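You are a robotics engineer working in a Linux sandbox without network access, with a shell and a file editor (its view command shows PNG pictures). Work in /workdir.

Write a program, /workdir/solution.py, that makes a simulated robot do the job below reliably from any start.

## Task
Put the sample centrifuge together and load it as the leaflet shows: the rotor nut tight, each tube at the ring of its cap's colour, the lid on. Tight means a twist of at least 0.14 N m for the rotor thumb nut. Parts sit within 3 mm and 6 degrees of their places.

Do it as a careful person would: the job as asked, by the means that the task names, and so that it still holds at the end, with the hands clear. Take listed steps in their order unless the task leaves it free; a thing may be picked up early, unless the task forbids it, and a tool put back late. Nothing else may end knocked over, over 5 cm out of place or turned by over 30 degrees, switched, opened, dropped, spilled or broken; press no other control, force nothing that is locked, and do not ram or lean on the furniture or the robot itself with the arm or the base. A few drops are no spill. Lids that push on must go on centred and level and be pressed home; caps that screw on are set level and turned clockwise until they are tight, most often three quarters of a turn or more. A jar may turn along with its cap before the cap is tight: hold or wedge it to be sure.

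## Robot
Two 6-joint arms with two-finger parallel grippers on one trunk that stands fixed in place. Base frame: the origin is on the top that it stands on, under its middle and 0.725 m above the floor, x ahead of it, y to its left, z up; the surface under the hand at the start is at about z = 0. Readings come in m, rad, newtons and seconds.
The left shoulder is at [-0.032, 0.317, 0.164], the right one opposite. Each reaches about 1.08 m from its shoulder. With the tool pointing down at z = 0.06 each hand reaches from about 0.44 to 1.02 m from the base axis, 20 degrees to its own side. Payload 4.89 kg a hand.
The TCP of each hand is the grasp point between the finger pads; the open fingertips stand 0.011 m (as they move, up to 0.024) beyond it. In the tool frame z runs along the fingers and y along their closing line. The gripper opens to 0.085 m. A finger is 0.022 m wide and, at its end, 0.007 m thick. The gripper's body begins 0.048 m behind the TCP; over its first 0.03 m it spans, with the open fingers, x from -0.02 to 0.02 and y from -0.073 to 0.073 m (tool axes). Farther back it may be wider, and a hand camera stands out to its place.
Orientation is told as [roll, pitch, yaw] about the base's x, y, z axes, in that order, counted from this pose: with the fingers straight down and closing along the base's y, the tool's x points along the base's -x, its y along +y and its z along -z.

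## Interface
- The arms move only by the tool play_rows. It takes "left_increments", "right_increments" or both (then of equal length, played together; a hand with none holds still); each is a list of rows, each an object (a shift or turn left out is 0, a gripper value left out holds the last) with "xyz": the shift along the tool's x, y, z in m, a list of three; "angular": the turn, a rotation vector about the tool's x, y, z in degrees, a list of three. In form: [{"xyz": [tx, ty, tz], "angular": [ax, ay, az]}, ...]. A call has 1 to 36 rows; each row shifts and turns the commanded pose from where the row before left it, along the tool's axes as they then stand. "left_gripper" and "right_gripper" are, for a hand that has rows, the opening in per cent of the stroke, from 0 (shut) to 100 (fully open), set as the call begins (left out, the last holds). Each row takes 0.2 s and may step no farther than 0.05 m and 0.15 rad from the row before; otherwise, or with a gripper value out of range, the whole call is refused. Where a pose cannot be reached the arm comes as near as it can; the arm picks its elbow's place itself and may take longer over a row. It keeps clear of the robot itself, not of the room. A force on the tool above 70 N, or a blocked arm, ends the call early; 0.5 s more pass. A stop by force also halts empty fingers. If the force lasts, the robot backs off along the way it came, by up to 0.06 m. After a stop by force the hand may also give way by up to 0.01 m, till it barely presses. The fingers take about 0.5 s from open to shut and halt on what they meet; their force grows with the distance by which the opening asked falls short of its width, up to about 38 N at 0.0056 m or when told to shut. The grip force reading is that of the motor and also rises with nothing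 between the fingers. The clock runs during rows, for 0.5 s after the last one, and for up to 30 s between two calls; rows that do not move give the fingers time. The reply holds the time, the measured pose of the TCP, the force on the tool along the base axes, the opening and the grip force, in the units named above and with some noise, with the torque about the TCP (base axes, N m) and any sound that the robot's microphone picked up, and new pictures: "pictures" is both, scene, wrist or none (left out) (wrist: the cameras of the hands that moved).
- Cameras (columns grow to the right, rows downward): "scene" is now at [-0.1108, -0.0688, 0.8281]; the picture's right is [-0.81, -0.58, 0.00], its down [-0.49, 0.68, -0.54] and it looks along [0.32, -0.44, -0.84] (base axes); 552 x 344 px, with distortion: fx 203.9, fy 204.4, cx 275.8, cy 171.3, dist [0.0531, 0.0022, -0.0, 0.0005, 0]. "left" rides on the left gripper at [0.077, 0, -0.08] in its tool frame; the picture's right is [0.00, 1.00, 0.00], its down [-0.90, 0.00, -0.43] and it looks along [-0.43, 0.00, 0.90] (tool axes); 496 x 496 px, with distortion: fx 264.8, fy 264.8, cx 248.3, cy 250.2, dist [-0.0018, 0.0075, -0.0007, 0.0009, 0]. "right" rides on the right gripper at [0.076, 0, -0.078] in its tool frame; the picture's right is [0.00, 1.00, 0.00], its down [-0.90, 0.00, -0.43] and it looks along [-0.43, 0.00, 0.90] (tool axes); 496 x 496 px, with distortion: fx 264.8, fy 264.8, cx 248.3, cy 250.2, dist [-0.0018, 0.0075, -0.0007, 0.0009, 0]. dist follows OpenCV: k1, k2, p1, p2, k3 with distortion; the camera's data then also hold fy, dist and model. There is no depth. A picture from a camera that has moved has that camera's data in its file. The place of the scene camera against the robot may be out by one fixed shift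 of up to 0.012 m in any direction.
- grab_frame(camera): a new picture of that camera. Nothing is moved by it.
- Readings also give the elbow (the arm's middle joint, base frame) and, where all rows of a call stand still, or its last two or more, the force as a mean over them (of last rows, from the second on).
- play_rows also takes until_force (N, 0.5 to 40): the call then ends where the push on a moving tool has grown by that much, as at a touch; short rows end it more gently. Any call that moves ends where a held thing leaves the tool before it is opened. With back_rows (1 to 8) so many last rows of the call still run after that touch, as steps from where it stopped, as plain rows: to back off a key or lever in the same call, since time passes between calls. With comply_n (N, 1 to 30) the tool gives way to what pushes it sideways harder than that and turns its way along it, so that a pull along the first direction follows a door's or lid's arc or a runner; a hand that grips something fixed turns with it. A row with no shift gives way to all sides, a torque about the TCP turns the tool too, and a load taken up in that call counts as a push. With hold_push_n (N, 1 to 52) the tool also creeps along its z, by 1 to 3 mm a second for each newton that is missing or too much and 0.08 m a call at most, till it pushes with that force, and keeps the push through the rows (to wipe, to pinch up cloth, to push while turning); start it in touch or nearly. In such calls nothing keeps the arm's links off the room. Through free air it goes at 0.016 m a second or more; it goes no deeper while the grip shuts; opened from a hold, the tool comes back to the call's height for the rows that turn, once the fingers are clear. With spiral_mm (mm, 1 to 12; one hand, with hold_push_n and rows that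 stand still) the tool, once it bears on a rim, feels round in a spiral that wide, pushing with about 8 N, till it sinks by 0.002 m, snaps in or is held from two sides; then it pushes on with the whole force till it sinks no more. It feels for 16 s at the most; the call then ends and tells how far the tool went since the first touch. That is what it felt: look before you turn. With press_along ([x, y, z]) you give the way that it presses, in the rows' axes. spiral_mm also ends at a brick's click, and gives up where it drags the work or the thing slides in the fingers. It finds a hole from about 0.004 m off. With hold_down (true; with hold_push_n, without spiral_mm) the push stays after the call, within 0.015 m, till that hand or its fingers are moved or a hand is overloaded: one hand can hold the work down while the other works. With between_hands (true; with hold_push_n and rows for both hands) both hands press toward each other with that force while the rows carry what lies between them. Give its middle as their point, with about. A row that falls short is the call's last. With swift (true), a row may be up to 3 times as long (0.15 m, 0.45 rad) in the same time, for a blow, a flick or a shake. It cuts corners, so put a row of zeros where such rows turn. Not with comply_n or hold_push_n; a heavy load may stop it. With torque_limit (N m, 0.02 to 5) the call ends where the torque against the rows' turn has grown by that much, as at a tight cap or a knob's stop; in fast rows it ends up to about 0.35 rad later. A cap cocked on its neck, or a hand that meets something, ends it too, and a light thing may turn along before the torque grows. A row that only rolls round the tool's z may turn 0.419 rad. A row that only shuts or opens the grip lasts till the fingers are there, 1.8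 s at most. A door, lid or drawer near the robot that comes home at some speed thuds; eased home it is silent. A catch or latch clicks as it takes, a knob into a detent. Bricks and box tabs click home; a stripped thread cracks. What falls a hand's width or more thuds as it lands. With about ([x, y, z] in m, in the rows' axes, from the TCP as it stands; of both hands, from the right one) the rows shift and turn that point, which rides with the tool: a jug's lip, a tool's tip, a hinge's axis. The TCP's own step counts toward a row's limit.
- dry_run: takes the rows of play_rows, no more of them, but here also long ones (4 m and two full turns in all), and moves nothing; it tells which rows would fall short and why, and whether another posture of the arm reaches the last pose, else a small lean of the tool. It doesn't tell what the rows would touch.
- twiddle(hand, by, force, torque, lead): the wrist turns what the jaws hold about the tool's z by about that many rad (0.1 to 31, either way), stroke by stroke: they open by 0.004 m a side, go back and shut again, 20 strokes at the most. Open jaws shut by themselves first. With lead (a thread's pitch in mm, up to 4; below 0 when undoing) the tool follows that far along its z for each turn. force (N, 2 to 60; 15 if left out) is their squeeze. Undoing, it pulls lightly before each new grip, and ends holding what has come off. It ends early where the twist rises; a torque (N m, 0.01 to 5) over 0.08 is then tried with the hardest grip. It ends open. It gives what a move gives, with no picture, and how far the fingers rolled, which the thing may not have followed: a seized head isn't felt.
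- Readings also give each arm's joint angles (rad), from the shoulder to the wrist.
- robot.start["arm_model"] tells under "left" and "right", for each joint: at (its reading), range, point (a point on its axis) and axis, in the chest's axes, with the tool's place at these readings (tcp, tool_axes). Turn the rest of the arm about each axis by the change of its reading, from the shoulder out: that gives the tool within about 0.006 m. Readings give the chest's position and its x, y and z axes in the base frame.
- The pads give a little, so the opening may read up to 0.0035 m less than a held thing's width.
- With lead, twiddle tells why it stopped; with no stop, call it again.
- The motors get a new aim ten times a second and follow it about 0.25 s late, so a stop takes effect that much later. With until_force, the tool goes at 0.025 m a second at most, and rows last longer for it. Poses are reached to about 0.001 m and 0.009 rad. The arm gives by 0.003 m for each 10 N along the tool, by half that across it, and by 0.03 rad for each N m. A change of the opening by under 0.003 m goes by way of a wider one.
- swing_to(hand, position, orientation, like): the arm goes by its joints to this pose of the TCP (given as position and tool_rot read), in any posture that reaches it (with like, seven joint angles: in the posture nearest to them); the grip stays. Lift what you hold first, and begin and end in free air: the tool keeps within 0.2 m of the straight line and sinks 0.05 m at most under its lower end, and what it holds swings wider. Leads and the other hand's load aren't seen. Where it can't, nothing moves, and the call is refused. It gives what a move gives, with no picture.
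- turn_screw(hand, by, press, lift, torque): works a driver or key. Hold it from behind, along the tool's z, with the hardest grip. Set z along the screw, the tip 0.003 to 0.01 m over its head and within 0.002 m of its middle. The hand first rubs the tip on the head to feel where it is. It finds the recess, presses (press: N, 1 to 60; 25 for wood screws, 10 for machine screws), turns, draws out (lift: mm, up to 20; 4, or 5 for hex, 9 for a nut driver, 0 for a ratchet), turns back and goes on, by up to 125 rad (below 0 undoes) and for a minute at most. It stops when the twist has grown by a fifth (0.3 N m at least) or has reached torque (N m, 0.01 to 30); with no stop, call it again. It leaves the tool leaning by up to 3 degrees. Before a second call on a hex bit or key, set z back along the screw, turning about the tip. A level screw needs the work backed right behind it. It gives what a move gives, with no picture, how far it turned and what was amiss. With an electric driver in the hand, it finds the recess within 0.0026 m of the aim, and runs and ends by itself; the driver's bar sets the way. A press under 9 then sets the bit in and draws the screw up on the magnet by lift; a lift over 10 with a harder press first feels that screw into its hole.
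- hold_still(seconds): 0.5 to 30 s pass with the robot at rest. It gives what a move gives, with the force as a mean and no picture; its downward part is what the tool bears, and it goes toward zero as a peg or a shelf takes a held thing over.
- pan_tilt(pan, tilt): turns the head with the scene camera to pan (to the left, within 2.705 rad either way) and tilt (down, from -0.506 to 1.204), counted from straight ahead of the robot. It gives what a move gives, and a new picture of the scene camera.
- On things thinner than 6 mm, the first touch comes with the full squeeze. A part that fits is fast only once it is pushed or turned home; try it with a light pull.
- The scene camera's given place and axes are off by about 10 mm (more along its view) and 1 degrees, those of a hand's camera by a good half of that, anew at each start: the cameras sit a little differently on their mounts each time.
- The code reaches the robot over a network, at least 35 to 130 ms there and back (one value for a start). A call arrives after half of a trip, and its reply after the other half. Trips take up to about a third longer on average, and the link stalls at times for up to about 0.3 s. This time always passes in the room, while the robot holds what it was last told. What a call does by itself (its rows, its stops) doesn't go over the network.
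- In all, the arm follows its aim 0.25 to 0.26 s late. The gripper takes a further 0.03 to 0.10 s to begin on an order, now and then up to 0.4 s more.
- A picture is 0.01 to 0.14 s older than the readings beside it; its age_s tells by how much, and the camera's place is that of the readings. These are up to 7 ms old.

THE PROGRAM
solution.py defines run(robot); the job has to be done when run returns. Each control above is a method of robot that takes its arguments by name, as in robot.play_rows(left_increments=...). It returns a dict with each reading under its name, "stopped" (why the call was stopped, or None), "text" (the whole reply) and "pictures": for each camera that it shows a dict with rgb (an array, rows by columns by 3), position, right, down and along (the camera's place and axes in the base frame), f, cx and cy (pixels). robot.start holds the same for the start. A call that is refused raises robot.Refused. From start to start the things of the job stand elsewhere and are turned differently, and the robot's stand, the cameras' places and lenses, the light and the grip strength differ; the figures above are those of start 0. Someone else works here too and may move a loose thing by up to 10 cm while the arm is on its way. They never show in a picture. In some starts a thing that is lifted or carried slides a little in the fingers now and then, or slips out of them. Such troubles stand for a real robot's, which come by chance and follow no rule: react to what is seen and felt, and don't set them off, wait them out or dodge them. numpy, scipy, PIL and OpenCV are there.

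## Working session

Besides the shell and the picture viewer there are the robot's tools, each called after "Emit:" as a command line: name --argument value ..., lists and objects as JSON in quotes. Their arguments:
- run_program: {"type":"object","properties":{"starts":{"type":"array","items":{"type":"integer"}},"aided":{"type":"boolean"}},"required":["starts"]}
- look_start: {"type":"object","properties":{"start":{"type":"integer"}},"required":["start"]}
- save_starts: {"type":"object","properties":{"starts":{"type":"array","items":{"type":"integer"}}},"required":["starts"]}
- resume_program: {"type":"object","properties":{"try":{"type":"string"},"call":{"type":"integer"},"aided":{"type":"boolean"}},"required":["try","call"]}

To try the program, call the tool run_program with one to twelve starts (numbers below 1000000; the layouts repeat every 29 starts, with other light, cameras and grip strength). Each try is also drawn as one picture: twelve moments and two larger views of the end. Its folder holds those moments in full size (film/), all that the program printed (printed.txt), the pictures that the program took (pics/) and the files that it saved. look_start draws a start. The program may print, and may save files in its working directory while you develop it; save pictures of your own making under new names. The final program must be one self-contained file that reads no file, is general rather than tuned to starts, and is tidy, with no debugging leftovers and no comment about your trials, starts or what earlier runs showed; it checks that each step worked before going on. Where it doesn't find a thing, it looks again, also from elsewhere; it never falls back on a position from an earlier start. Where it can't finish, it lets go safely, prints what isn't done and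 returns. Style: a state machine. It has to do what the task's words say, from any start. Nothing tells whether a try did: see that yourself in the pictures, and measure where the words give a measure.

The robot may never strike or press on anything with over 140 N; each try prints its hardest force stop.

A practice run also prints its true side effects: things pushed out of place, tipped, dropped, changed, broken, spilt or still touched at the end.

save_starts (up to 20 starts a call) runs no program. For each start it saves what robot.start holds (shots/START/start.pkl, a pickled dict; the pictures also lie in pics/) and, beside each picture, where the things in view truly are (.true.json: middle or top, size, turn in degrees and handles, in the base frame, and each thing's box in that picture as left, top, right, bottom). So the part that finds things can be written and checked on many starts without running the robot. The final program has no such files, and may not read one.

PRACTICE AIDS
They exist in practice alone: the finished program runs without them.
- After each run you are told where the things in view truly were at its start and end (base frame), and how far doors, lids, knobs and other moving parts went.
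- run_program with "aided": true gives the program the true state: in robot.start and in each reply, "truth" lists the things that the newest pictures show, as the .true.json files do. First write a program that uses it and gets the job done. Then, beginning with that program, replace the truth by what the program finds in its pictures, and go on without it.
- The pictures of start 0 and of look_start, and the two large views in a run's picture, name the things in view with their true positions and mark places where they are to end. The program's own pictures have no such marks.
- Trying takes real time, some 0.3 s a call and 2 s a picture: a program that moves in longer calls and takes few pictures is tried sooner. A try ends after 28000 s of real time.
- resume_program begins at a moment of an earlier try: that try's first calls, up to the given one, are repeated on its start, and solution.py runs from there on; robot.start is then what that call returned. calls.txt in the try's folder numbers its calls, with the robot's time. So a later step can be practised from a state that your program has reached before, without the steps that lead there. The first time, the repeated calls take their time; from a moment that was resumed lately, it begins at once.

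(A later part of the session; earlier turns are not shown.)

```bash
cd /workdir; awk '/CHOOSE \[bucket 6\]/{f=1} f' runs/022_start35/log.txt | cut -c1-300 | head -22; echo; awk '/CHOOSE \[bucket 6\]/{f=1} f' runs/022_start36/log.txt | grep -v "^    #" | cut -c1-150 | head -12; grep -A4 "^SURVEY" runs/022_start36/log.txt | grep wall | cut -c1-500;  echo; awk '/CHOOSE \[washer\]/{f=1} f' runs/022_start51/log.txt | grep "plan\|dry\|stopped" | cut -c1-210
```

```text
CHOOSE [bucket 6] #173 t=640 cpu=100
  plan 5.2 right [ 0.2916 -0.4563]  -1.57 -0.17 True
APPROACH [bucket 6] #173 t=640 cpu=101
    #175 r 33 {'right_gripper': 56.47058823529411} p[ 0.2907 -0.4525  0.1413] r[ 0.    -0.171 -1.574] w0.0484 F[0.7, 0.0, -0.1] e[-0.9  1.3 -1. ] 
  fit bucket [ 0.292  -0.4563  0.    ] d [-0.5  0.2  0. ] yaw 0.000 match 0.93 shown 1.00
GRIP [bucket 6] #175 t=649 cpu=102
    #176 r 16 {'until_force': 5} p[ 0.2917 -0.4544  0.0715] r[ 0.    -0.171 -1.574] w0.0484 F[-0.1, 0.3, 0.0] e[-1.   0.5 -0.8] 
    #177 r 4 {'right_gripper': 0.0} p[ 0.2917 -0.4544  0.0718] r[ 0.    -0.173 -1.574] w0.0267 F[0.4, 0.0, -0.1] e[-1.   0.5 -0.5] 
    #178 r 6  p[ 0.2918 -0.4536  0.1416] r[ 0.    -0.171 -1.574] w0.0001 F[-1.2, 0.1, -1.6] e[-0.2  0.2 -0.7] 
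  TROUBLE the bucket did not come up
RECOVER [bucket 6] #178 t=656 cpu=102
    #179 r 3 {'right_gripper': 56.47058823529411} p[ 0.2918 -0.4536  0.1415] r[ 0.    -0.171 -1.574] w0.0478 F[0.7, 0.4, 0.5] e[-0.2  0.2 -0.8] 
    #180 r 6  p[ 0.2912 -0.4531  0.2122] r[ 0.    -0.171 -1.574] w0.0478 F[0.3, -1.3, 0.7] e[-0.6  0.5 -1.3] 
SEARCH [bucket 6] #180 t=659 cpu=102
    #182 r 35 {'right_gripper': 99.99999999999999} p[ 0.3196 -0.2988  0.2886] r[0.005 0.251 1.573] w0.0846 F[-0.3, 0.0, -0.8] e[-0.4  1.2 -1.4] 
    #183 r 12  p[ 0.4663 -0.3113  0.3588] r[0.    0.002 0.257] w0.0846 F[0.0, 0.8, 0.4] e[ 0.6 -0.  -1.2] 
    #185 l 20 {'left_gripper': 99.99999999999999} p[ 0.2199 -0.2981  0.2886] r[0.002 0.253 0.785] w0.0851 F[0.5, -0.4, -0.5] e[-0.1  1.9 -1.4] 
    #186 r 17  p[ 0.1698 -0.0137  0.6193] r[ 0.002 -0.002  1.311] w0.0846 F[-0.2, -0.5, 0.7] e[ 1.1  0.6 -0.7] 
    #188 l 10 {'left_gripper': 99.99999999999999} p[ 0.3196 -0.1984  0.2892] r[0.    0.253 0.002] w0.0851 F[-0.9, 0.0, 0.5] e[-0.4  1.6 -0.8] 
    #190 l 10 {'left_gripper': 99.99999999999999} p[ 0.1199 -0.1982  0.2888] r[0.    0.253 0.789] w0.0851 F[-0.2, -0.1, 0.1] e[-0.1  1.8 -1.2] 
  wall -0.5349065784710431 base [0.33   0.0102 0.    ] 1.590166302084087 [('tube', 'yellow', 0.388, -0.183, 3.72), ('tube', 'blue', 0.398, -0.144, 3.3), ('tube', 'blue', 0.377, -0.223, 2.25), ('tube', 'yellow', 0.357, -0.302, 2.0), ('tube', 'red', 0.347, -0.342, 1.87), ('tube', 'red', 0.367, -0.264,
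CHOOSE [bucket 6] #190 t=692 cpu=110

CHOOSE [bucket 6] #212 t=710 cpu=117
  plan 5.37 right [ 0.4576 -0.425 ]  1.57 0.35 True
APPROACH [bucket 6] #212 t=710 cpu=117
  fit bucket [ 0.4626 -0.43    0.    ] d [0. 0. 0.] yaw 0.000 match 0.00 shown 1.00
  fit bucket [ 0.4626 -0.426   0.    ] d [0. 0. 0.] yaw 0.000 match 0.00 shown 1.00
  fit bucket [ 0.4626 -0.422   0.    ] d [0. 0. 0.] yaw 0.000 match 0.00 shown 1.00
  fit bucket [ 0.4596 -0.43    0.    ] d [0. 0. 0.] yaw 0.000 match 0.00 shown 1.00
  fit bucket [ 0.4596 -0.421   0.    ] d [0. 0. 0.] yaw 0.000 match 0.00 shown 1.00
  fit bucket [ 0.4843 -0.387   0.    ] d [-0.1  0.2  0. ] yaw 0.000 match 0.20 shown 0.61
  fit bucket [ 0.3624 -0.402   0.    ] d [0.1 0.1 0. ] yaw 0.000 match 0.25 shown 0.69
SEARCH [bucket 6] #214 t=715 cpu=118
  wall -0.5349817611757537 base [0.2805 0.0108 0.    ] 1.546481353965404 [('tube', 'yellow', 0.297, -0.186, 2.56), ('tube', 'blue', 0.292, -0.145, 2.2

  plan 17.51 right [ 0.1494 -0.4874]  -0.52 0.68 False
    #61 dry right hand would fall short: row 19, 21 (row 19: the arm would meet the robot's body; short by 0.021 m and 0.052 rad; no clear posture reaches the last pose from here; it does with the tool turned b
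  plan 21.0 right [ 0.1494 -0.4874]  -1.05 0.76 False
    #63 dry right hand would fall short: row 26, 27, 28, 29, 30 (row 26: the arm would meet the robot's body; short by 0.01 m and 0.035 rad; another posture of the arm reaches the last pose)
  plan 22.6 right [ 0.1494 -0.4874]  2.36 -0.6 False
    #65 dry right hand would fall short: row 23, 24, 25, 26, 27 (row 23: the arm would meet the robot's body; short by 0.006 m and 0.052 rad; no clear posture reaches the last pose from here; it does with the t
  plan 29.21 right [ 0.1494 -0.4874]  -0.52 0.68 False
    #67 dry right hand would fall short: row 19, 21 (row 19: the arm would meet the robot's body; short by 0.02 m and 0.052 rad; no clear posture reaches the last pose from here; it does with the tool turned by
  plan 32.6 right [ 0.1494 -0.4874]  2.36 -0.6 False
    #69 dry right hand would fall short: row 23, 24, 25, 26, 27 (row 23: the arm would meet the robot's body; short by 0.006 m and 0.052 rad; no clear posture reaches the last pose from here; it does with the t
  plan 33.7 right [ 0.1494 -0.4874]  -1.05 0.76 False
    #71 dry right hand would fall short: row 26, 27, 28, 29, 30 (row 26: the arm would meet the robot's body; short by 0.011 m and 0.052 rad; another posture of the arm reaches the last pose)
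  plan 36.66 right [ 0.1494 -0.4874]  -0.26 0.6 False
    #73 dry right hand would fall short: row 16, 17, 18, 19 (row 16: the arm would meet the robot's body; short by 0.016 m and 0.035 rad; no clear posture reaches the last pose from here; it does with the tool 
  plan 43.6 right [ 0.1494 -0.4874]  2.36 -0.6 False
    #75 dry right hand would fall short: row 23, 24, 25, 26, 27 (row 23: the arm would meet the robot's body; short by 0.007 m and 0.07 rad; no clear posture reaches the last pose from here; it does with the to
  plan 44.7 right [ 0.1494 -0.4874]  -1.05 0.76 False
    #77 dry right hand would fall short: row 26, 27, 28, 29, 30 (row 26: the arm would meet the robot's body; short by 0.01 m and 0.035 rad; another posture of the arm reaches the last pose)
  plan 47.66 right [ 0.1494 -0.4874]  -0.26 0.6 False
    #79 dry right hand would fall short: row 16, 17, 18, 19 (row 16: the arm would meet the robot's body; short by 0.016 m and 0.035 rad; no clear posture reaches the last pose from here; it does with the tool 
  plan 52.21 right [ 0.1494 -0.4874]  -0.79 0.76 False
  plan 55.4 right [ 0.1497 -0.4871]  2.36 -0.6 False
    #86 dry right hand would fall short: row 28, 29, 30 (row 28: the arm would meet the robot's body; short by 0.014 m and 0.087 rad; no clear posture reaches the last pose from here; it does with the tool turn
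```

```bash
cd /workdir; ls; wc -l src/*; cat mk.sh; cat src/a_head.py src/b_arm.py src/c_view.py
```

```text
dev
m.png
m2.png
mk.sh
montage.py
pics
runs
shots
solution.py
src
start0
   26 src/a_head.py
  206 src/b_arm.py
  118 src/c_view.py
  111 src/ca_parts.py
  116 src/cb_fit.py
  226 src/cc_find.py
  356 src/d_room.py
  196 src/f_scout.py
  162 src/g_plan.py
  433 src/h_job.py
 1950 total
#!/bin/bash
cd /workdir; cat $(LC_ALL=C ls src/*.py) "$@" > solution.py
"""Assemble and load the sample centrifuge with two arms.

The leaflet's order is rotor, clamp washer, thumb nut, six buckets, six tubes, lid.
A state machine (class Job) takes each part through find, grip, carry, fit and check.
All places come from the hand cameras, whose mounts are calibrated on the rotor first.
Lengths are in metres, angles in radians.
"""
import functools
import heapq
import itertools
import math
from collections import Counter
from dataclasses import dataclass, field
from enum import Enum, auto
from typing import NamedTuple

import cv2
import numpy as np
from scipy.ndimage import maximum_filter
from scipy.optimize import least_squares, linear_sum_assignment
from scipy.spatial.transform import Rotation

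HANDS = ("left", "right")
UP = np.array([0.0, 0.0, 1.0])
NO_BALLS = np.empty((0, 4))


# ---------------------------------------------------------------- poses and arms

STROKE = 0.085
TIP = 0.0235                                    # fingertips beyond the TCP, when half shut or less
PAD = 0.011                                     # half the width of a finger
LENS = np.array([0.077, 0.0, -0.08])            # hand camera in the tool frame


class Pose(NamedTuple):
    """A tool pose with a level closing line; a positive pitch brings the camera on top."""
    p: np.ndarray
    yaw: float = 0.0
    pitch: float = 0.0

    @property
    def axes(self):
        cy, sy = math.cos(self.yaw), math.sin(self.yaw)
        cp, sp = math.cos(self.pitch), math.sin(self.pitch)
        return np.array([[-cy * cp, -sy, -cy * sp], [-sy * cp, cy, -sy * sp], [sp, 0.0, -cp]])

    def shifted(self, by):
        return self._replace(p=self.p + by)

    def at_height(self, z):
        return self._replace(p=point(self.p, z))


class Place(NamedTuple):
    """Where a thing is: its origin (of a part, the middle of its underside), and its axes as columns."""
    origin: np.ndarray
    axes: np.ndarray

    @classmethod
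    def upright(cls, xy, z, yaw=0.0):
        return cls(point(xy, z), Rotation.from_rotvec(yaw * UP).as_matrix())

    @property
    def yaw(self):
        return bearing(self.axes[:, 0])

    def at(self, local):
        """Points of the part in the frame that the place is given in."""
        return np.asarray(local) @ self.axes.T + self.origin

    def within(self, frame):
        return Place((self.origin - frame.origin) @ frame.axes, frame.axes.T @ self.axes)

    def carried_by(self, frame):
        return Place(frame.at(self.origin), frame.axes @ self.axes)

    def changed(self, change, pivot=0.0):
        """Shifted along its own axes, and turned about them at the height of the pivot."""
        axes = self.axes @ Rotation.from_rotvec(change[3:]).as_matrix()
        return Place(self.at(change[:3] + pivot * UP) - pivot * axes[:, 2], axes)


def point(xy, z):
    return np.array([xy[0], xy[1], z], float)


def heading(angle):
    return np.array([math.cos(angle), math.sin(angle), 0.0])


def bearing(vector):
    return math.atan2(vector[1], vector[0])


def wrap(angle, period=2 * math.pi):
    return (angle + period / 2) % period - period / 2


def apart(a, b):
    """Level distance between two points."""
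    return math.hypot(a[0] - b[0], a[1] - b[1])


def ramp(value, low, high):
    """0 at low and 1 at high, with a straight line between."""
    return float(np.clip((value - low) / (high - low), 0, 1))


def chain(start, end, radius, count):
    """Balls (x, y, z, radius) strung along a line."""
    balls = np.empty((count, 4))
    balls[:, :3] = start + np.linspace(0, 1, count)[:, None] * np.subtract(end, start)
    balls[:, 3] = radius
    return balls


def ball_gap(a, b):
    """The smallest gap between two sets of balls."""
    distance = np.linalg.norm(a[:, None, :3] - b[None, :, :3], axis=2)
    return float((distance - a[:, None, 3] - b[None, :, 3]).min())


def hidden(eye, points, balls):
    """Which points lie behind one of the balls, as seen from the eye."""
    rays = points - eye
    length = np.linalg.norm(rays, axis=1, keepdims=True)
    centres = balls[:, :3] - eye
    ahead = (rays / length) @ centres.T
    along = np.clip(ahead, 0, length)
    return ((centres ** 2).sum(1) - 2 * along * ahead + along ** 2 < balls[:, 3] ** 2).any(axis=1)


def placed(balls, pose):
    """Balls given in the tool frame, in the base frame."""
    return np.column_stack([balls[:, :3] @ pose.axes.T + pose.p, balls[:, 3]])


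class Body(NamedTuple):
    """An arm in one pose, as balls."""
    shoulder: np.ndarray
    links: np.ndarray
    hand: np.ndarray
    fingers: np.ndarray
    roll: float
    aside: np.ndarray           # the way that the shoulder housing points

    @property
    def balls(self):
        return np.vstack(self[:4])


class Arm:
    """Inverse kinematics of one arm in its elbow-up posture. The two arms mirror each other."""
    SHOULDER_Z, UPPER, FORE, OFFSET, WRIST, TOOL = 0.164, 0.425, 0.392, 0.134, 0.1, 0.242
    HAND = np.array([[0, 0, -0.115, 0.042], [0, 0, -0.155, 0.042], [0, 0, -0.2, 0.042],
                     [0.082, 0, -0.097, 0.027], [0.055, 0, -0.12, 0.018], [-0.04, 0, -0.095, 0.021],
                     [0, 0, -0.07, 0.024], [0, 0.04, -0.068, 0.023], [0, -0.04, -0.068, 0.023]])

    def __init__(self, name, model):
        self.side = 1.0 if name == "right" else -1.0
        self.foot = point(model["point"][0], 0.0)
        self.column = chain(self.foot + 0.03 * UP, self.foot + 0.183 * UP, 0.062, 4)

    def azimuth(self, pose):
        """Bearing and distance of the wrist from the arm's own axis."""
        wrist = pose.p - self.TOOL * pose.axes[:, 2] - self.foot
        return bearing(wrist), math.hypot(wrist[0], wrist[1])

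    def body(self, pose, opening=STROKE):
        """The arm's balls in this pose, or None if the joints do not allow it."""
        axes = pose.axes
        along = axes[:, 2]
        wrist = pose.p - self.TOOL * along
        direction, radius = self.azimuth(pose)
        if radius < self.OFFSET + 0.015:
            return None
        ahead = heading(direction - self.side * math.asin(self.OFFSET / radius))
        aside = self.side * np.array([-ahead[1], ahead[0], 0.0])
        pitching = math.hypot(along @ ahead, along[2])
        if pitching < 0.35 or along[2] > 0.05:
            return None
        stub = (-along[2] * ahead + (along @ ahead) * UP) / pitching
        hub = self.foot + self.SHOULDER_Z * UP
        knuckle = wrist - self.WRIST * stub
        out, up = (knuckle - hub) @ ahead, knuckle[2] - self.SHOULDER_Z
        span = math.hypot(out, up)
        if not 0.159 < span < 0.795:
            return None
        fold = math.acos((self.UPPER ** 2 + span ** 2 - self.FORE ** 2) / (2 * self.UPPER * span))
        lean = math.atan2(out, up) - fold
        roll = math.atan2(stub @ axes[:, 1], -stub @ axes[:, 0])
        if lean < -1.55 or abs(roll) > 2.9:
            return None
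        elbow = hub + self.UPPER * (math.sin(lean) * ahead + math.cos(lean) * UP)
        shoulder = np.vstack([chain(hub + 0.04 * aside, hub + 0.158 * aside, 0.061, 4),
                              chain(hub + 0.138 * aside, elbow + 0.138 * aside, 0.052, 10)])
        links = np.vstack([chain(elbow + 0.02 * aside, elbow + 0.15 * aside, 0.07, 4),
                           chain(elbow + 0.007 * aside, knuckle - 0.127 * aside, 0.041, 10),
                           chain(knuckle - 0.147 * aside, knuckle, 0.042, 4),
                           chain(knuckle, wrist + 0.01 * stub, 0.043, 3),
                           chain(wrist, wrist - 0.025 * along, 0.043, 2)])
        half = opening / 2
        finger = np.array([[0, half + 0.003, TIP - 0.008, 0.01], [0, half + 0.005, 0, 0.012],
                           [0, half + 0.01, -0.02, 0.015], [0, half + 0.013, -0.042, 0.02]])
        fingers = np.vstack([finger, finger * [1, -1, 1, 1]])
        return Body(shoulder, links, placed(self.HAND, pose), placed(fingers, pose), roll, aside)

    def self_gap(self, body, load):
        """Gap between the wrist, hand or load and this arm's own column and upper arm."""
        outer = np.vstack([body.links[-5:], body.hand, body.fingers, load])
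        return ball_gap(outer, np.vstack([self.column, body.shoulder]))

    def sweep(self, start, end, step):
        """Poses from start to end that swing round the arm's axis instead of cutting across it."""
        ends = []
        for pose in (start, end):
            direction, radius = self.azimuth(pose)
            direction = wrap(direction)
            plane = direction - self.side * math.asin(min(1.0, self.OFFSET / radius))
            yaw = plane + wrap(pose.yaw - plane)
            ends.append(np.array([direction, radius, pose.p[2], yaw, pose.pitch]))
        change = np.abs(ends[1] - ends[0])
        length = math.hypot(change[0] * max(ends[0][1], ends[1][1]), *change[1:3])
        count = math.ceil(max((length + self.TOOL * (change[4] + change[3] * abs(end.pitch))) / step,
                              math.hypot(*change[3:]) / (3.2 * step), 1))
        poses = []
        for direction, radius, z, yaw, pitch in np.linspace(*ends, count + 1)[1:]:
            tool = self.TOOL * Pose(UP, yaw, pitch).axes[:, 2]
            poses.append(Pose(point(self.foot + radius * heading(direction) + tool, z), yaw, pitch))
        return poses


# ---------------------------------------------------------------- pictures

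def camera_of(picture):
    """The place that a picture gives for its camera."""
    u, _, vt = np.linalg.svd(np.column_stack([picture[k] for k in ("right", "down", "along")]))
    return Place(np.array(picture["position"], float), u @ vt)


class View:
    """A picture and its camera. mount is the camera's shift and turn from its given place."""

    def __init__(self, picture, given, mount=(0.0,) * 6, tool=None, opening=STROKE, hand=None, screens=NO_BALLS):
        self.picture, self.given, self.tool = picture, given, tool
        self.opening, self.hand, self.screens = opening, hand, screens
        self.rgb = self.balanced(np.asarray(picture["rgb"], np.float32))
        self.tones = cv2.GaussianBlur(np.sqrt(self.rgb + 0.05), (0, 0), 0.7)
        self.remount(np.array(mount))

    @staticmethod
    def balanced(rgb):
        """The picture without its colour cast, the plain grey of the bench being about 1."""
        pixels = rgb[::4, ::4].reshape(-1, 3)
        high, low = pixels.max(1), pixels.min(1)
        grey = pixels[(high > 50) & (high < 250) & (low > 0.68 * high)]
        if len(grey) < 100:
            return rgb / 128
        level = grey.mean(1, keepdims=True)
        return (rgb / (np.median(grey / level, axis=0) * np.median(level))).astype(np.float32)

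    def remount(self, mount):
        self.mount = mount
        self.eye, self.axes = self.given.changed(mount)
        self.open_to_view = self.without_gripper()

    def without_gripper(self):
        """Mask of the pixels that the hand's own fingers leave free."""
        mask = np.ones(self.rgb.shape[:2], np.uint8)
        mask[:4] = 0
        if self.tool is not None:
            origin, axes = self.tool
            half = self.opening / 2
            tip = TIP - 0.0125 * max(0.0, (self.opening - 0.03) / 0.055) ** 2
            pad = [(0.0115, half - 0.0005, tip + 0.001), (0.0115, half + 0.009, tip + 0.001),
                   (0.0115, half - 0.0005, tip - 0.04), (0.014, half + 0.024, tip - 0.04)]
            knuckle = [(0.02, half - 0.002, tip - 0.042), (0.02, half + 0.028, tip - 0.042),
                       (0.02, 0.0, -0.06), (0.02, 0.08, -0.06)]
            palm = [(0.02, 0.0, -0.046), (0.02, 0.03, -0.046), (0.03, 0.0, -0.09), (0.03, 0.05, -0.09)]
            for part, side in itertools.product((pad, knuckle, palm), (1, -1)):
                corners = np.vstack([np.multiply(part, (x, side, 1)) for x in (1, -1)])
                pixels = self.project(corners @ axes.T + origin).astype(np.int32)
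                cv2.fillConvexPoly(mask, cv2.convexHull(pixels), 0)
        return cv2.erode(mask, np.ones((5, 5), np.uint8), borderValue=0)

    def project(self, points, camera=None):
        """Pixels (column, row) of points of the base frame."""
        eye, axes = camera or (self.eye, self.axes)
        local = (points - eye) @ axes
        depth = np.maximum(local[..., 2], 0.2 * np.hypot(local[..., 0], local[..., 1]) + 1e-6)
        x, y = local[..., 0] / depth, local[..., 1] / depth
        picture = self.picture
        k1, k2, p1, p2, k3 = picture.get("dist", np.zeros(5))
        r2 = np.minimum(x * x + y * y, 4.0)
        gain = 1 + r2 * (k1 + r2 * (k2 + r2 * k3))
        column = picture["f"] * (x * gain + 2 * p1 * x * y + p2 * (r2 + 2 * x * x))
        row = picture.get("fy", picture["f"]) * (y * gain + p1 * (r2 + 2 * y * y) + 2 * p2 * x * y)
        return np.stack([column + picture["cx"], row + picture["cy"]], axis=-1)

    def ground(self, pixel, z):
        """The point at height z that a pixel shows, neglecting the slight distortion."""
        picture = self.picture
        ray = self.axes @ [(pixel[0] - picture["cx"]) / picture["f"],
                           (pixel[1] - picture["cy"]) / picture["f"], 1.0]
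        return self.eye + ray * (z - self.eye[2]) / min(ray[2], -1e-3)

    def free(self, pixels):
        """Whether these pixels lie in the picture and clear of the fingers."""
        rows, columns = self.open_to_view.shape
        column = np.clip(np.rint(pixels[..., 0]), 0, columns - 1).astype(int)
        row = np.clip(np.rint(pixels[..., 1]), 0, rows - 1).astype(int)
        return self.open_to_view[row, column] > 0

    def shows(self, points):
        """Whether all of these points are in view, with no part of the robot before them."""
        return self.free(self.project(points)).all() and not hidden(self.eye, points, self.screens).any()

    def roughness(self, points):
        """The strength of the picture's edges at a two-dimensional array of points."""
        pixels = self.project(points).astype(np.float32)
        left, right, above, below = (cv2.remap(self.tones, pixels + np.float32(step), None, cv2.INTER_LINEAR)
                                     for step in ((-1.5, 0), (1.5, 0), (0, -1.5), (0, 1.5)))
        return np.sqrt(((right - left) ** 2 + (below - above) ** 2).sum(-1))

    def colours(self, points):
        """Colours at a two-dimensional array of points, and whether each is in view."""
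        pixels = self.project(points).astype(np.float32)
        return cv2.remap(self.rgb, pixels[..., 0], pixels[..., 1], cv2.INTER_LINEAR), self.free(pixels)


def grid(xs, ys, z):
    x, y = np.meshgrid(xs, ys, indexing="ij")
    return np.stack([x, y, np.full_like(x, z)], axis=-1)


def side_wall(views):
    """y of the wall at the bench's right end: where long runs of the wall's blue begin."""
    ys = np.arange(-0.3, -1.5, -0.004)
    points = grid(np.arange(-0.04, 0.58, 0.008), ys, 0.0)
    starts = []
    for view in views:
        rgb, seen = view.colours(points)
        blue = seen & (rgb[..., 0] < 0.4 * rgb[..., 2]) & (rgb[..., 2] > 0.12)
        long_run = np.lib.stride_tricks.sliding_window_view(blue, 14, axis=1).all(axis=2)
        found = ys[long_run.argmax(axis=1)[long_run.any(axis=1)]]
        if len(found) >= 8:
            starts.append(np.sort(found)[-6])
    return max(starts, default=None)
```

```bash
cd /workdir; cat src/ca_parts.py src/cb_fit.py
```

```text
# ---------------------------------------------------------------- the parts

TOP, NEAR, FAR = 0, 1, -1       # a circle shows all round, or only on its side toward or away from the camera
RING_PITCH = 0.047              # distance of the rotor's rings from its axis
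RING_ANGLES = np.radians([90, 270, 30, 210, 150, 330])      # from the slot, in opposite pairs
COLOURS = ("red", "yellow", "blue")
ROTOR_TOP = 0.111               # z of the rings, once the rotor is on
NUT_TIGHT = 0.138               # z of the nut's underside, once it is screwed down
BENCH = (-0.07, 0.64)           # the range of x in which parts can lie
HUES = {"red": (0.0, 0.25), "yellow": (0.85, 0.3), "green": (2.3, 0.35), "blue": (3.9, 0.3)}


@dataclass(frozen=True, eq=False)
class Kind:
    """A sort of part. Heights count from its underside."""
    name: str
    count: int
    radius: float
    height: float
    marks: tuple                # circles to find it by: radius, height, weight
    circles: tuple              # edges to measure it by: radius, height, side
    flanks: tuple = ()          # more of them, along its sides: radius, lower and upper height
    width: float = 0.0          # between the fingers
    hold: float = 0.0           # height of the middle of the grip
    bite: float = 0.0           # how far the fingertips reach past that
    floor: float = -1.0         # height of what the fingertips must stay above
    stands: float = 0.0         # z of the underside at the start
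    enters: float = 0.0         # z of the underside where it first meets its seat
    sits: float = 0.0           # z of the underside when it is home


BASE = Kind("base", 1, 0.089, 0.103,
            marks=((0.0781, 0.103, 0.35), (0.0835, 0.103, 0.35), (0.0199, 0.049, 0.3)),
            circles=((0.0779, 0.1032, TOP), (0.0832, 0.1032, TOP), (0.0198, 0.0488, TOP)))
ROTOR = Kind("rotor", 1, 0.066, 0.026,
             marks=((0.066, 0.005, 1.0),),
             circles=((0.0659, 0.0079, FAR), (0.0661, 0.0008, NEAR)),
             width=0.034, hold=0.018, bite=0.0085, floor=0.008, enters=0.154, sits=0.103)
WASHER = Kind("washer", 1, 0.016, 0.009,
              marks=((0.016, 0.009, 0.55), (0.0044, 0.009, 0.45)),
              circles=((0.0161, 0.0088, TOP), (0.0044, 0.0089, TOP), (0.016, -0.0003, NEAR)),
              width=0.0315, hold=0.005, bite=0.004, floor=0.0, enters=0.154, sits=0.129)
NUT = Kind("nut", 1, 0.016, 0.016,
           marks=((0.0155, 0.016, 0.55), (0.0042, 0.016, 0.45)),
           circles=((0.016, 0.015, FAR), (0.0043, 0.016, TOP), (0.016, 0.0057, NEAR)),
           width=0.032, hold=0.01, bite=0.007, floor=0.0, enters=0.154, sits=0.146)
BUCKET = Kind("bucket", 6, 0.0142, 0.063,
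              marks=((0.014, 0.0635, 0.5), (0.0097, 0.0635, 0.5)),
              circles=((0.0139, 0.0633, TOP), (0.0098, 0.0634, TOP), (0.011, 0.004, NEAR)),
              flanks=((0.011, 0.005, 0.038),),
              width=0.028, hold=0.058, bite=0.009, enters=0.111, sits=0.0575)
TUBE = Kind("tube", 6, 0.01, 0.1,
            marks=((0.01, 0.1, 1.0),),
            circles=((0.0099, 0.0997, TOP), (0.01, 0.0845, NEAR), (0.0063, 0.007, NEAR)),
            flanks=((0.008, 0.035, 0.072),),
            width=0.0204, hold=0.092, bite=0.012, stands=0.006, enters=0.1205, sits=0.062)
LID = Kind("lid", 1, 0.089, 0.1,
           marks=((0.0865, 0.004, 0.4), (0.0868, 0.0735, 0.25), (0.0136, 0.1003, 0.35)),
           circles=((0.0884, 0.001, NEAR), (0.0836, 0.0077, NEAR), (0.0836, 0.001, FAR), (0.0883, 0.0077, FAR),
                    (0.0863, 0.0739, FAR), (0.0138, 0.0997, FAR)),
           width=0.028, hold=0.088, bite=0.011, floor=0.074, enters=0.103, sits=0.095)
KINDS = (BASE, ROTOR, WASHER, NUT, BUCKET, TUBE, LID)


def ring_middles():
    return np.array([point(RING_PITCH * heading(angle), 0.008) for angle in RING_ANGLES])


def circle(radius, z, count=24):
    angles = (np.arange(count) + 0.5) * 2 * math.pi / count
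    return np.column_stack([radius * np.cos(angles), radius * np.sin(angles), np.full(count, z)])


def outline(kind, eye):
    """Points and tangents of a part's edges, as they show to an eye given in the part's frame."""
    points, tangents = [], []
    for radius, z, side in kind.circles:
        outward = circle(1.0, 0.0, 60 if radius > 0.05 else 28 if radius > 0.005 else 16)
        rim = radius * outward + z * UP
        facing = ((eye - rim) * outward).sum(1) / np.linalg.norm(eye - rim, axis=1)
        shown = {TOP: facing < 2, NEAR: facing > 0.1, FAR: facing < 0.0}[side]
        points.append(rim[shown])
        tangents.append(np.cross(UP, outward[shown]))
    off_axis = math.hypot(eye[0], eye[1])
    for (radius, low, high), side in itertools.product(kind.flanks if off_axis > 0.03 else (), (1, -1)):
        foot = radius * heading(bearing(eye) + side * math.acos(radius / off_axis))
        points.append(foot + np.outer(np.linspace(low, high, 8), UP))
        tangents += [UP] * 8
    if kind is ROTOR:
        points += [middle + circle(0.018, 0.0) for middle in ring_middles()]
        tangents += [np.cross(UP, circle(1.0, 0.0))] * len(RING_ANGLES)
    if kind is BASE:
        for quarter, (tang, length) in enumerate([(0.0086, 0.003), (0.0055, 0.0062)] * 2):
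            out, along = heading(quarter * math.pi / 2), heading((quarter + 1) * math.pi / 2)
            points += [tang * out + step * along + 0.127 * UP for step in np.linspace(-length, length, 8)]
            points += [0.095 * out + side * step * along + 0.047 * UP
                       for step in np.linspace(0.068, 0.086, 5) for side in (1, -1)]
            tangents += [along] * 18
    return np.vstack(points), np.vstack(tangents)


def balls_of(kind, place):
    """Balls that hold a part."""
    size = min(kind.radius + 0.002, 0.022)
    rim = circle(max(kind.radius - size, 0.0), 0.0, 12 if kind.radius > size else 1)
    end = min(size, kind.height / 2) if kind.radius > size else 0.4 * min(size, kind.height)
    levels = np.linspace(end, kind.height - end, math.ceil(kind.height / (1.5 * size)))
    middles = place.at(np.vstack([rim + level * UP for level in levels]))
    return np.column_stack([middles, np.full(len(middles), size)])


# ---------------------------------------------------------------- measuring by edges

PAD_EDGES = np.array([[(0.0107, 0.0450, 0.0081), (0.0107, 0.0485, 0.0081)],
                      [(0.0080, 0.0425, 0.0105), (-0.005, 0.0425, 0.0105)],
                      [(-0.0107, 0.04265, 0.003), (-0.0107, 0.04265, -0.022)]])     # of an open finger, tool frame


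class Fit(NamedTuple):
    place: Place
    mount: np.ndarray
    match: float        # share of the outline in view that lies on edges of the pictures
    shown: float        # share of the outline that is in view


def nearest_edges(view, camera, points, tangents, reach):
    """For points of an outline: the edge pixel across each, the normal there, and whether that edge is clear."""
    pixels = view.project(points, camera)
    along = view.project(points + 1e-4 * tangents, camera) - pixels
    normals = along[:, ::-1] * (-1, 1) / (np.linalg.norm(along, axis=1, keepdims=True) + 1e-9)
    steps = np.arange(-reach - 1.5, reach + 1.6, 0.25)
    across = (pixels[:, None] + steps[:, None] * normals[:, None]).astype(np.float32)
    colours = cv2.remap(view.tones, across[..., 0], across[..., 1], cv2.INTER_LINEAR)
    slopes, steps = np.linalg.norm(colours[:, 8:] - colours[:, :-8], axis=2), steps[4:-4]
    before, here, after = slopes[:, :-4], slopes[:, 2:-2], slopes[:, 4:]
    crests = np.where((here >= before) & (here >= after), here * (1 - 0.6 * (steps[2:-2] / reach) ** 2), 0)
    best = (np.arange(len(points)), crests.argmax(axis=1))
    bend = np.minimum(before[best] - 2 * here[best] + after[best], -1e-9)
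    offsets = steps[2:-2][best[1]] + np.clip(0.25 * (before[best] - after[best]) / bend, -0.25, 0.25)
    return pixels + offsets[:, None] * normals, normals, crests[best] > 0.03


def support(view, kind, place, changes):
    """For each of many changes of a place, how well the picture's edges run along the part's outline."""
    points, tangents = outline(kind, (view.eye - place.origin) @ place.axes)
    turns, pivot = Rotation.from_rotvec(changes[:, 3:]).inv().as_matrix(), kind.hold * UP
    pixels, ahead = (view.project(place.at((local - pivot) @ turns + pivot + changes[:, None, :3])).astype(np.float32)
                     for local in (points, points + 1e-3 * tangents))
    angle = 2 * np.arctan2(*np.moveaxis(ahead - pixels, -1, 0))
    real, imaginary = (cv2.remap(cv2.GaussianBlur(part * view.open_to_view, (0, 0), 1.2), pixels, None, cv2.INTER_LINEAR)
                       for part in doubled_edges(view.tones, 2e-4))
    return (real * np.cos(angle) - imaginary * np.sin(angle)).mean(axis=1)


def doubled_edges(tones, faint):
    """Twice the direction across the edges of a picture, as two parts of a vector that is near 1 at clear edges."""
    along_columns, along_rows = (cv2.Sobel(tones, cv2.CV_32F, *order, scale=1 / 8) for order in ((1, 0), (0, 1)))
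    real, imaginary = (along_columns ** 2 - along_rows ** 2).sum(2), (2 * along_columns * along_rows).sum(2)
    return np.array([real, imaginary]) / (np.hypot(real, imaginary) + faint)


def best_fit(view, kind, place, changes, slack):
    """The best of the fits that start from the most promising of these changes of a place."""
    fits, scores = [], support(view, kind, place, changes)
    scale = np.where(np.greater(slack, 0), slack, 1.0)
    for _ in range(5):
        change = changes[scores.argmax()]
        scores[np.abs((changes - change) / scale).max(axis=1) < 1.2] = -1
        fits.append(fit([view], kind, place.changed(change, kind.hold), slack, reaches=(3, 2, 1.5)))
    return max(fits, key=lambda each: each.match)


def pad_outline(view):
    """Points and tangents of the edges of the wide open fingers."""
    starts, ends = view.tool.at(np.vstack([PAD_EDGES, PAD_EDGES * (1, -1, 1)]).swapaxes(0, 1))
    tangents = (ends - starts) / np.linalg.norm(ends - starts, axis=1, keepdims=True)
    return np.vstack(np.linspace(starts, ends, 10)), np.tile(tangents, (10, 1))


def fit(views, kind, place, slack, mount_slack=None, reaches=(4, 2.5, 1.5), above=-1.0):
    """Fit a part's outline, as far as it is above the given z, to pictures.

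    slack tells how far the place may be off, in shifts along and turns about the part's axes.
    With mount_slack, the mount of the camera that took all the pictures is fitted too, also by the open fingers.
    """
    slack = np.concatenate([slack, np.zeros(6) if mount_slack is None else mount_slack])
    free = np.flatnonzero(slack)

    def model(values):
        change = np.zeros(12)
        change[free] = values * slack[free]
        return place.changed(change[:6], kind.hold), [view.mount + change[6:] for view in views]

    def misses(values, matches):
        guess, mounts = model(values)
        return np.concatenate([
            ((views[index].project(guess.at(points) if on_part else points, views[index].given.changed(mounts[index]))
              - pixels) * normals).sum(1) for index, on_part, points, pixels, normals in matches])

    values = np.zeros(len(free))
    for reach in reaches:
        guess, mounts = model(values)
        matches, shown = [], []
        for index, view in enumerate(views):
            camera = view.given.changed(mounts[index])
            points, tangents = outline(kind, (camera.origin - guess.origin) @ guess.axes)
            high = guess.at(points)[:, 2] > above
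            pixels, normals, found = nearest_edges(view, camera, guess.at(points), tangents @ guess.axes.T, reach)
            seen = view.free(view.project(guess.at(points), camera))
            found &= seen & high
            matches.append((index, True, points[found], pixels[found], normals[found]))
            shown.extend(seen[high])
            if mount_slack is not None:
                points, tangents = pad_outline(view)
                pixels, normals, found = nearest_edges(view, camera, points, tangents, reach)
                matches.append((index, False, points[found], pixels[found], normals[found]))
        for _ in range(4 if len(free) else 0):
            miss = misses(values, matches)
            slopes = np.column_stack([misses(values + step, matches) - miss for step in 1e-3 * np.eye(len(free))]) / 1e-3
            weights = 1 / ((reach / 4) ** 2 + miss ** 2)
            values = values - np.linalg.solve(slopes.T * weights @ slopes + np.eye(len(free)),
                                              slopes.T * weights @ miss + values)
    guess, mounts = model(values)
    on_edge = np.abs(misses(values, [match for match in matches if match[1]])) < 0.7
    return Fit(guess, mounts[0], on_edge.sum() / max(sum(shown), 1), float(np.mean(shown)))
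```

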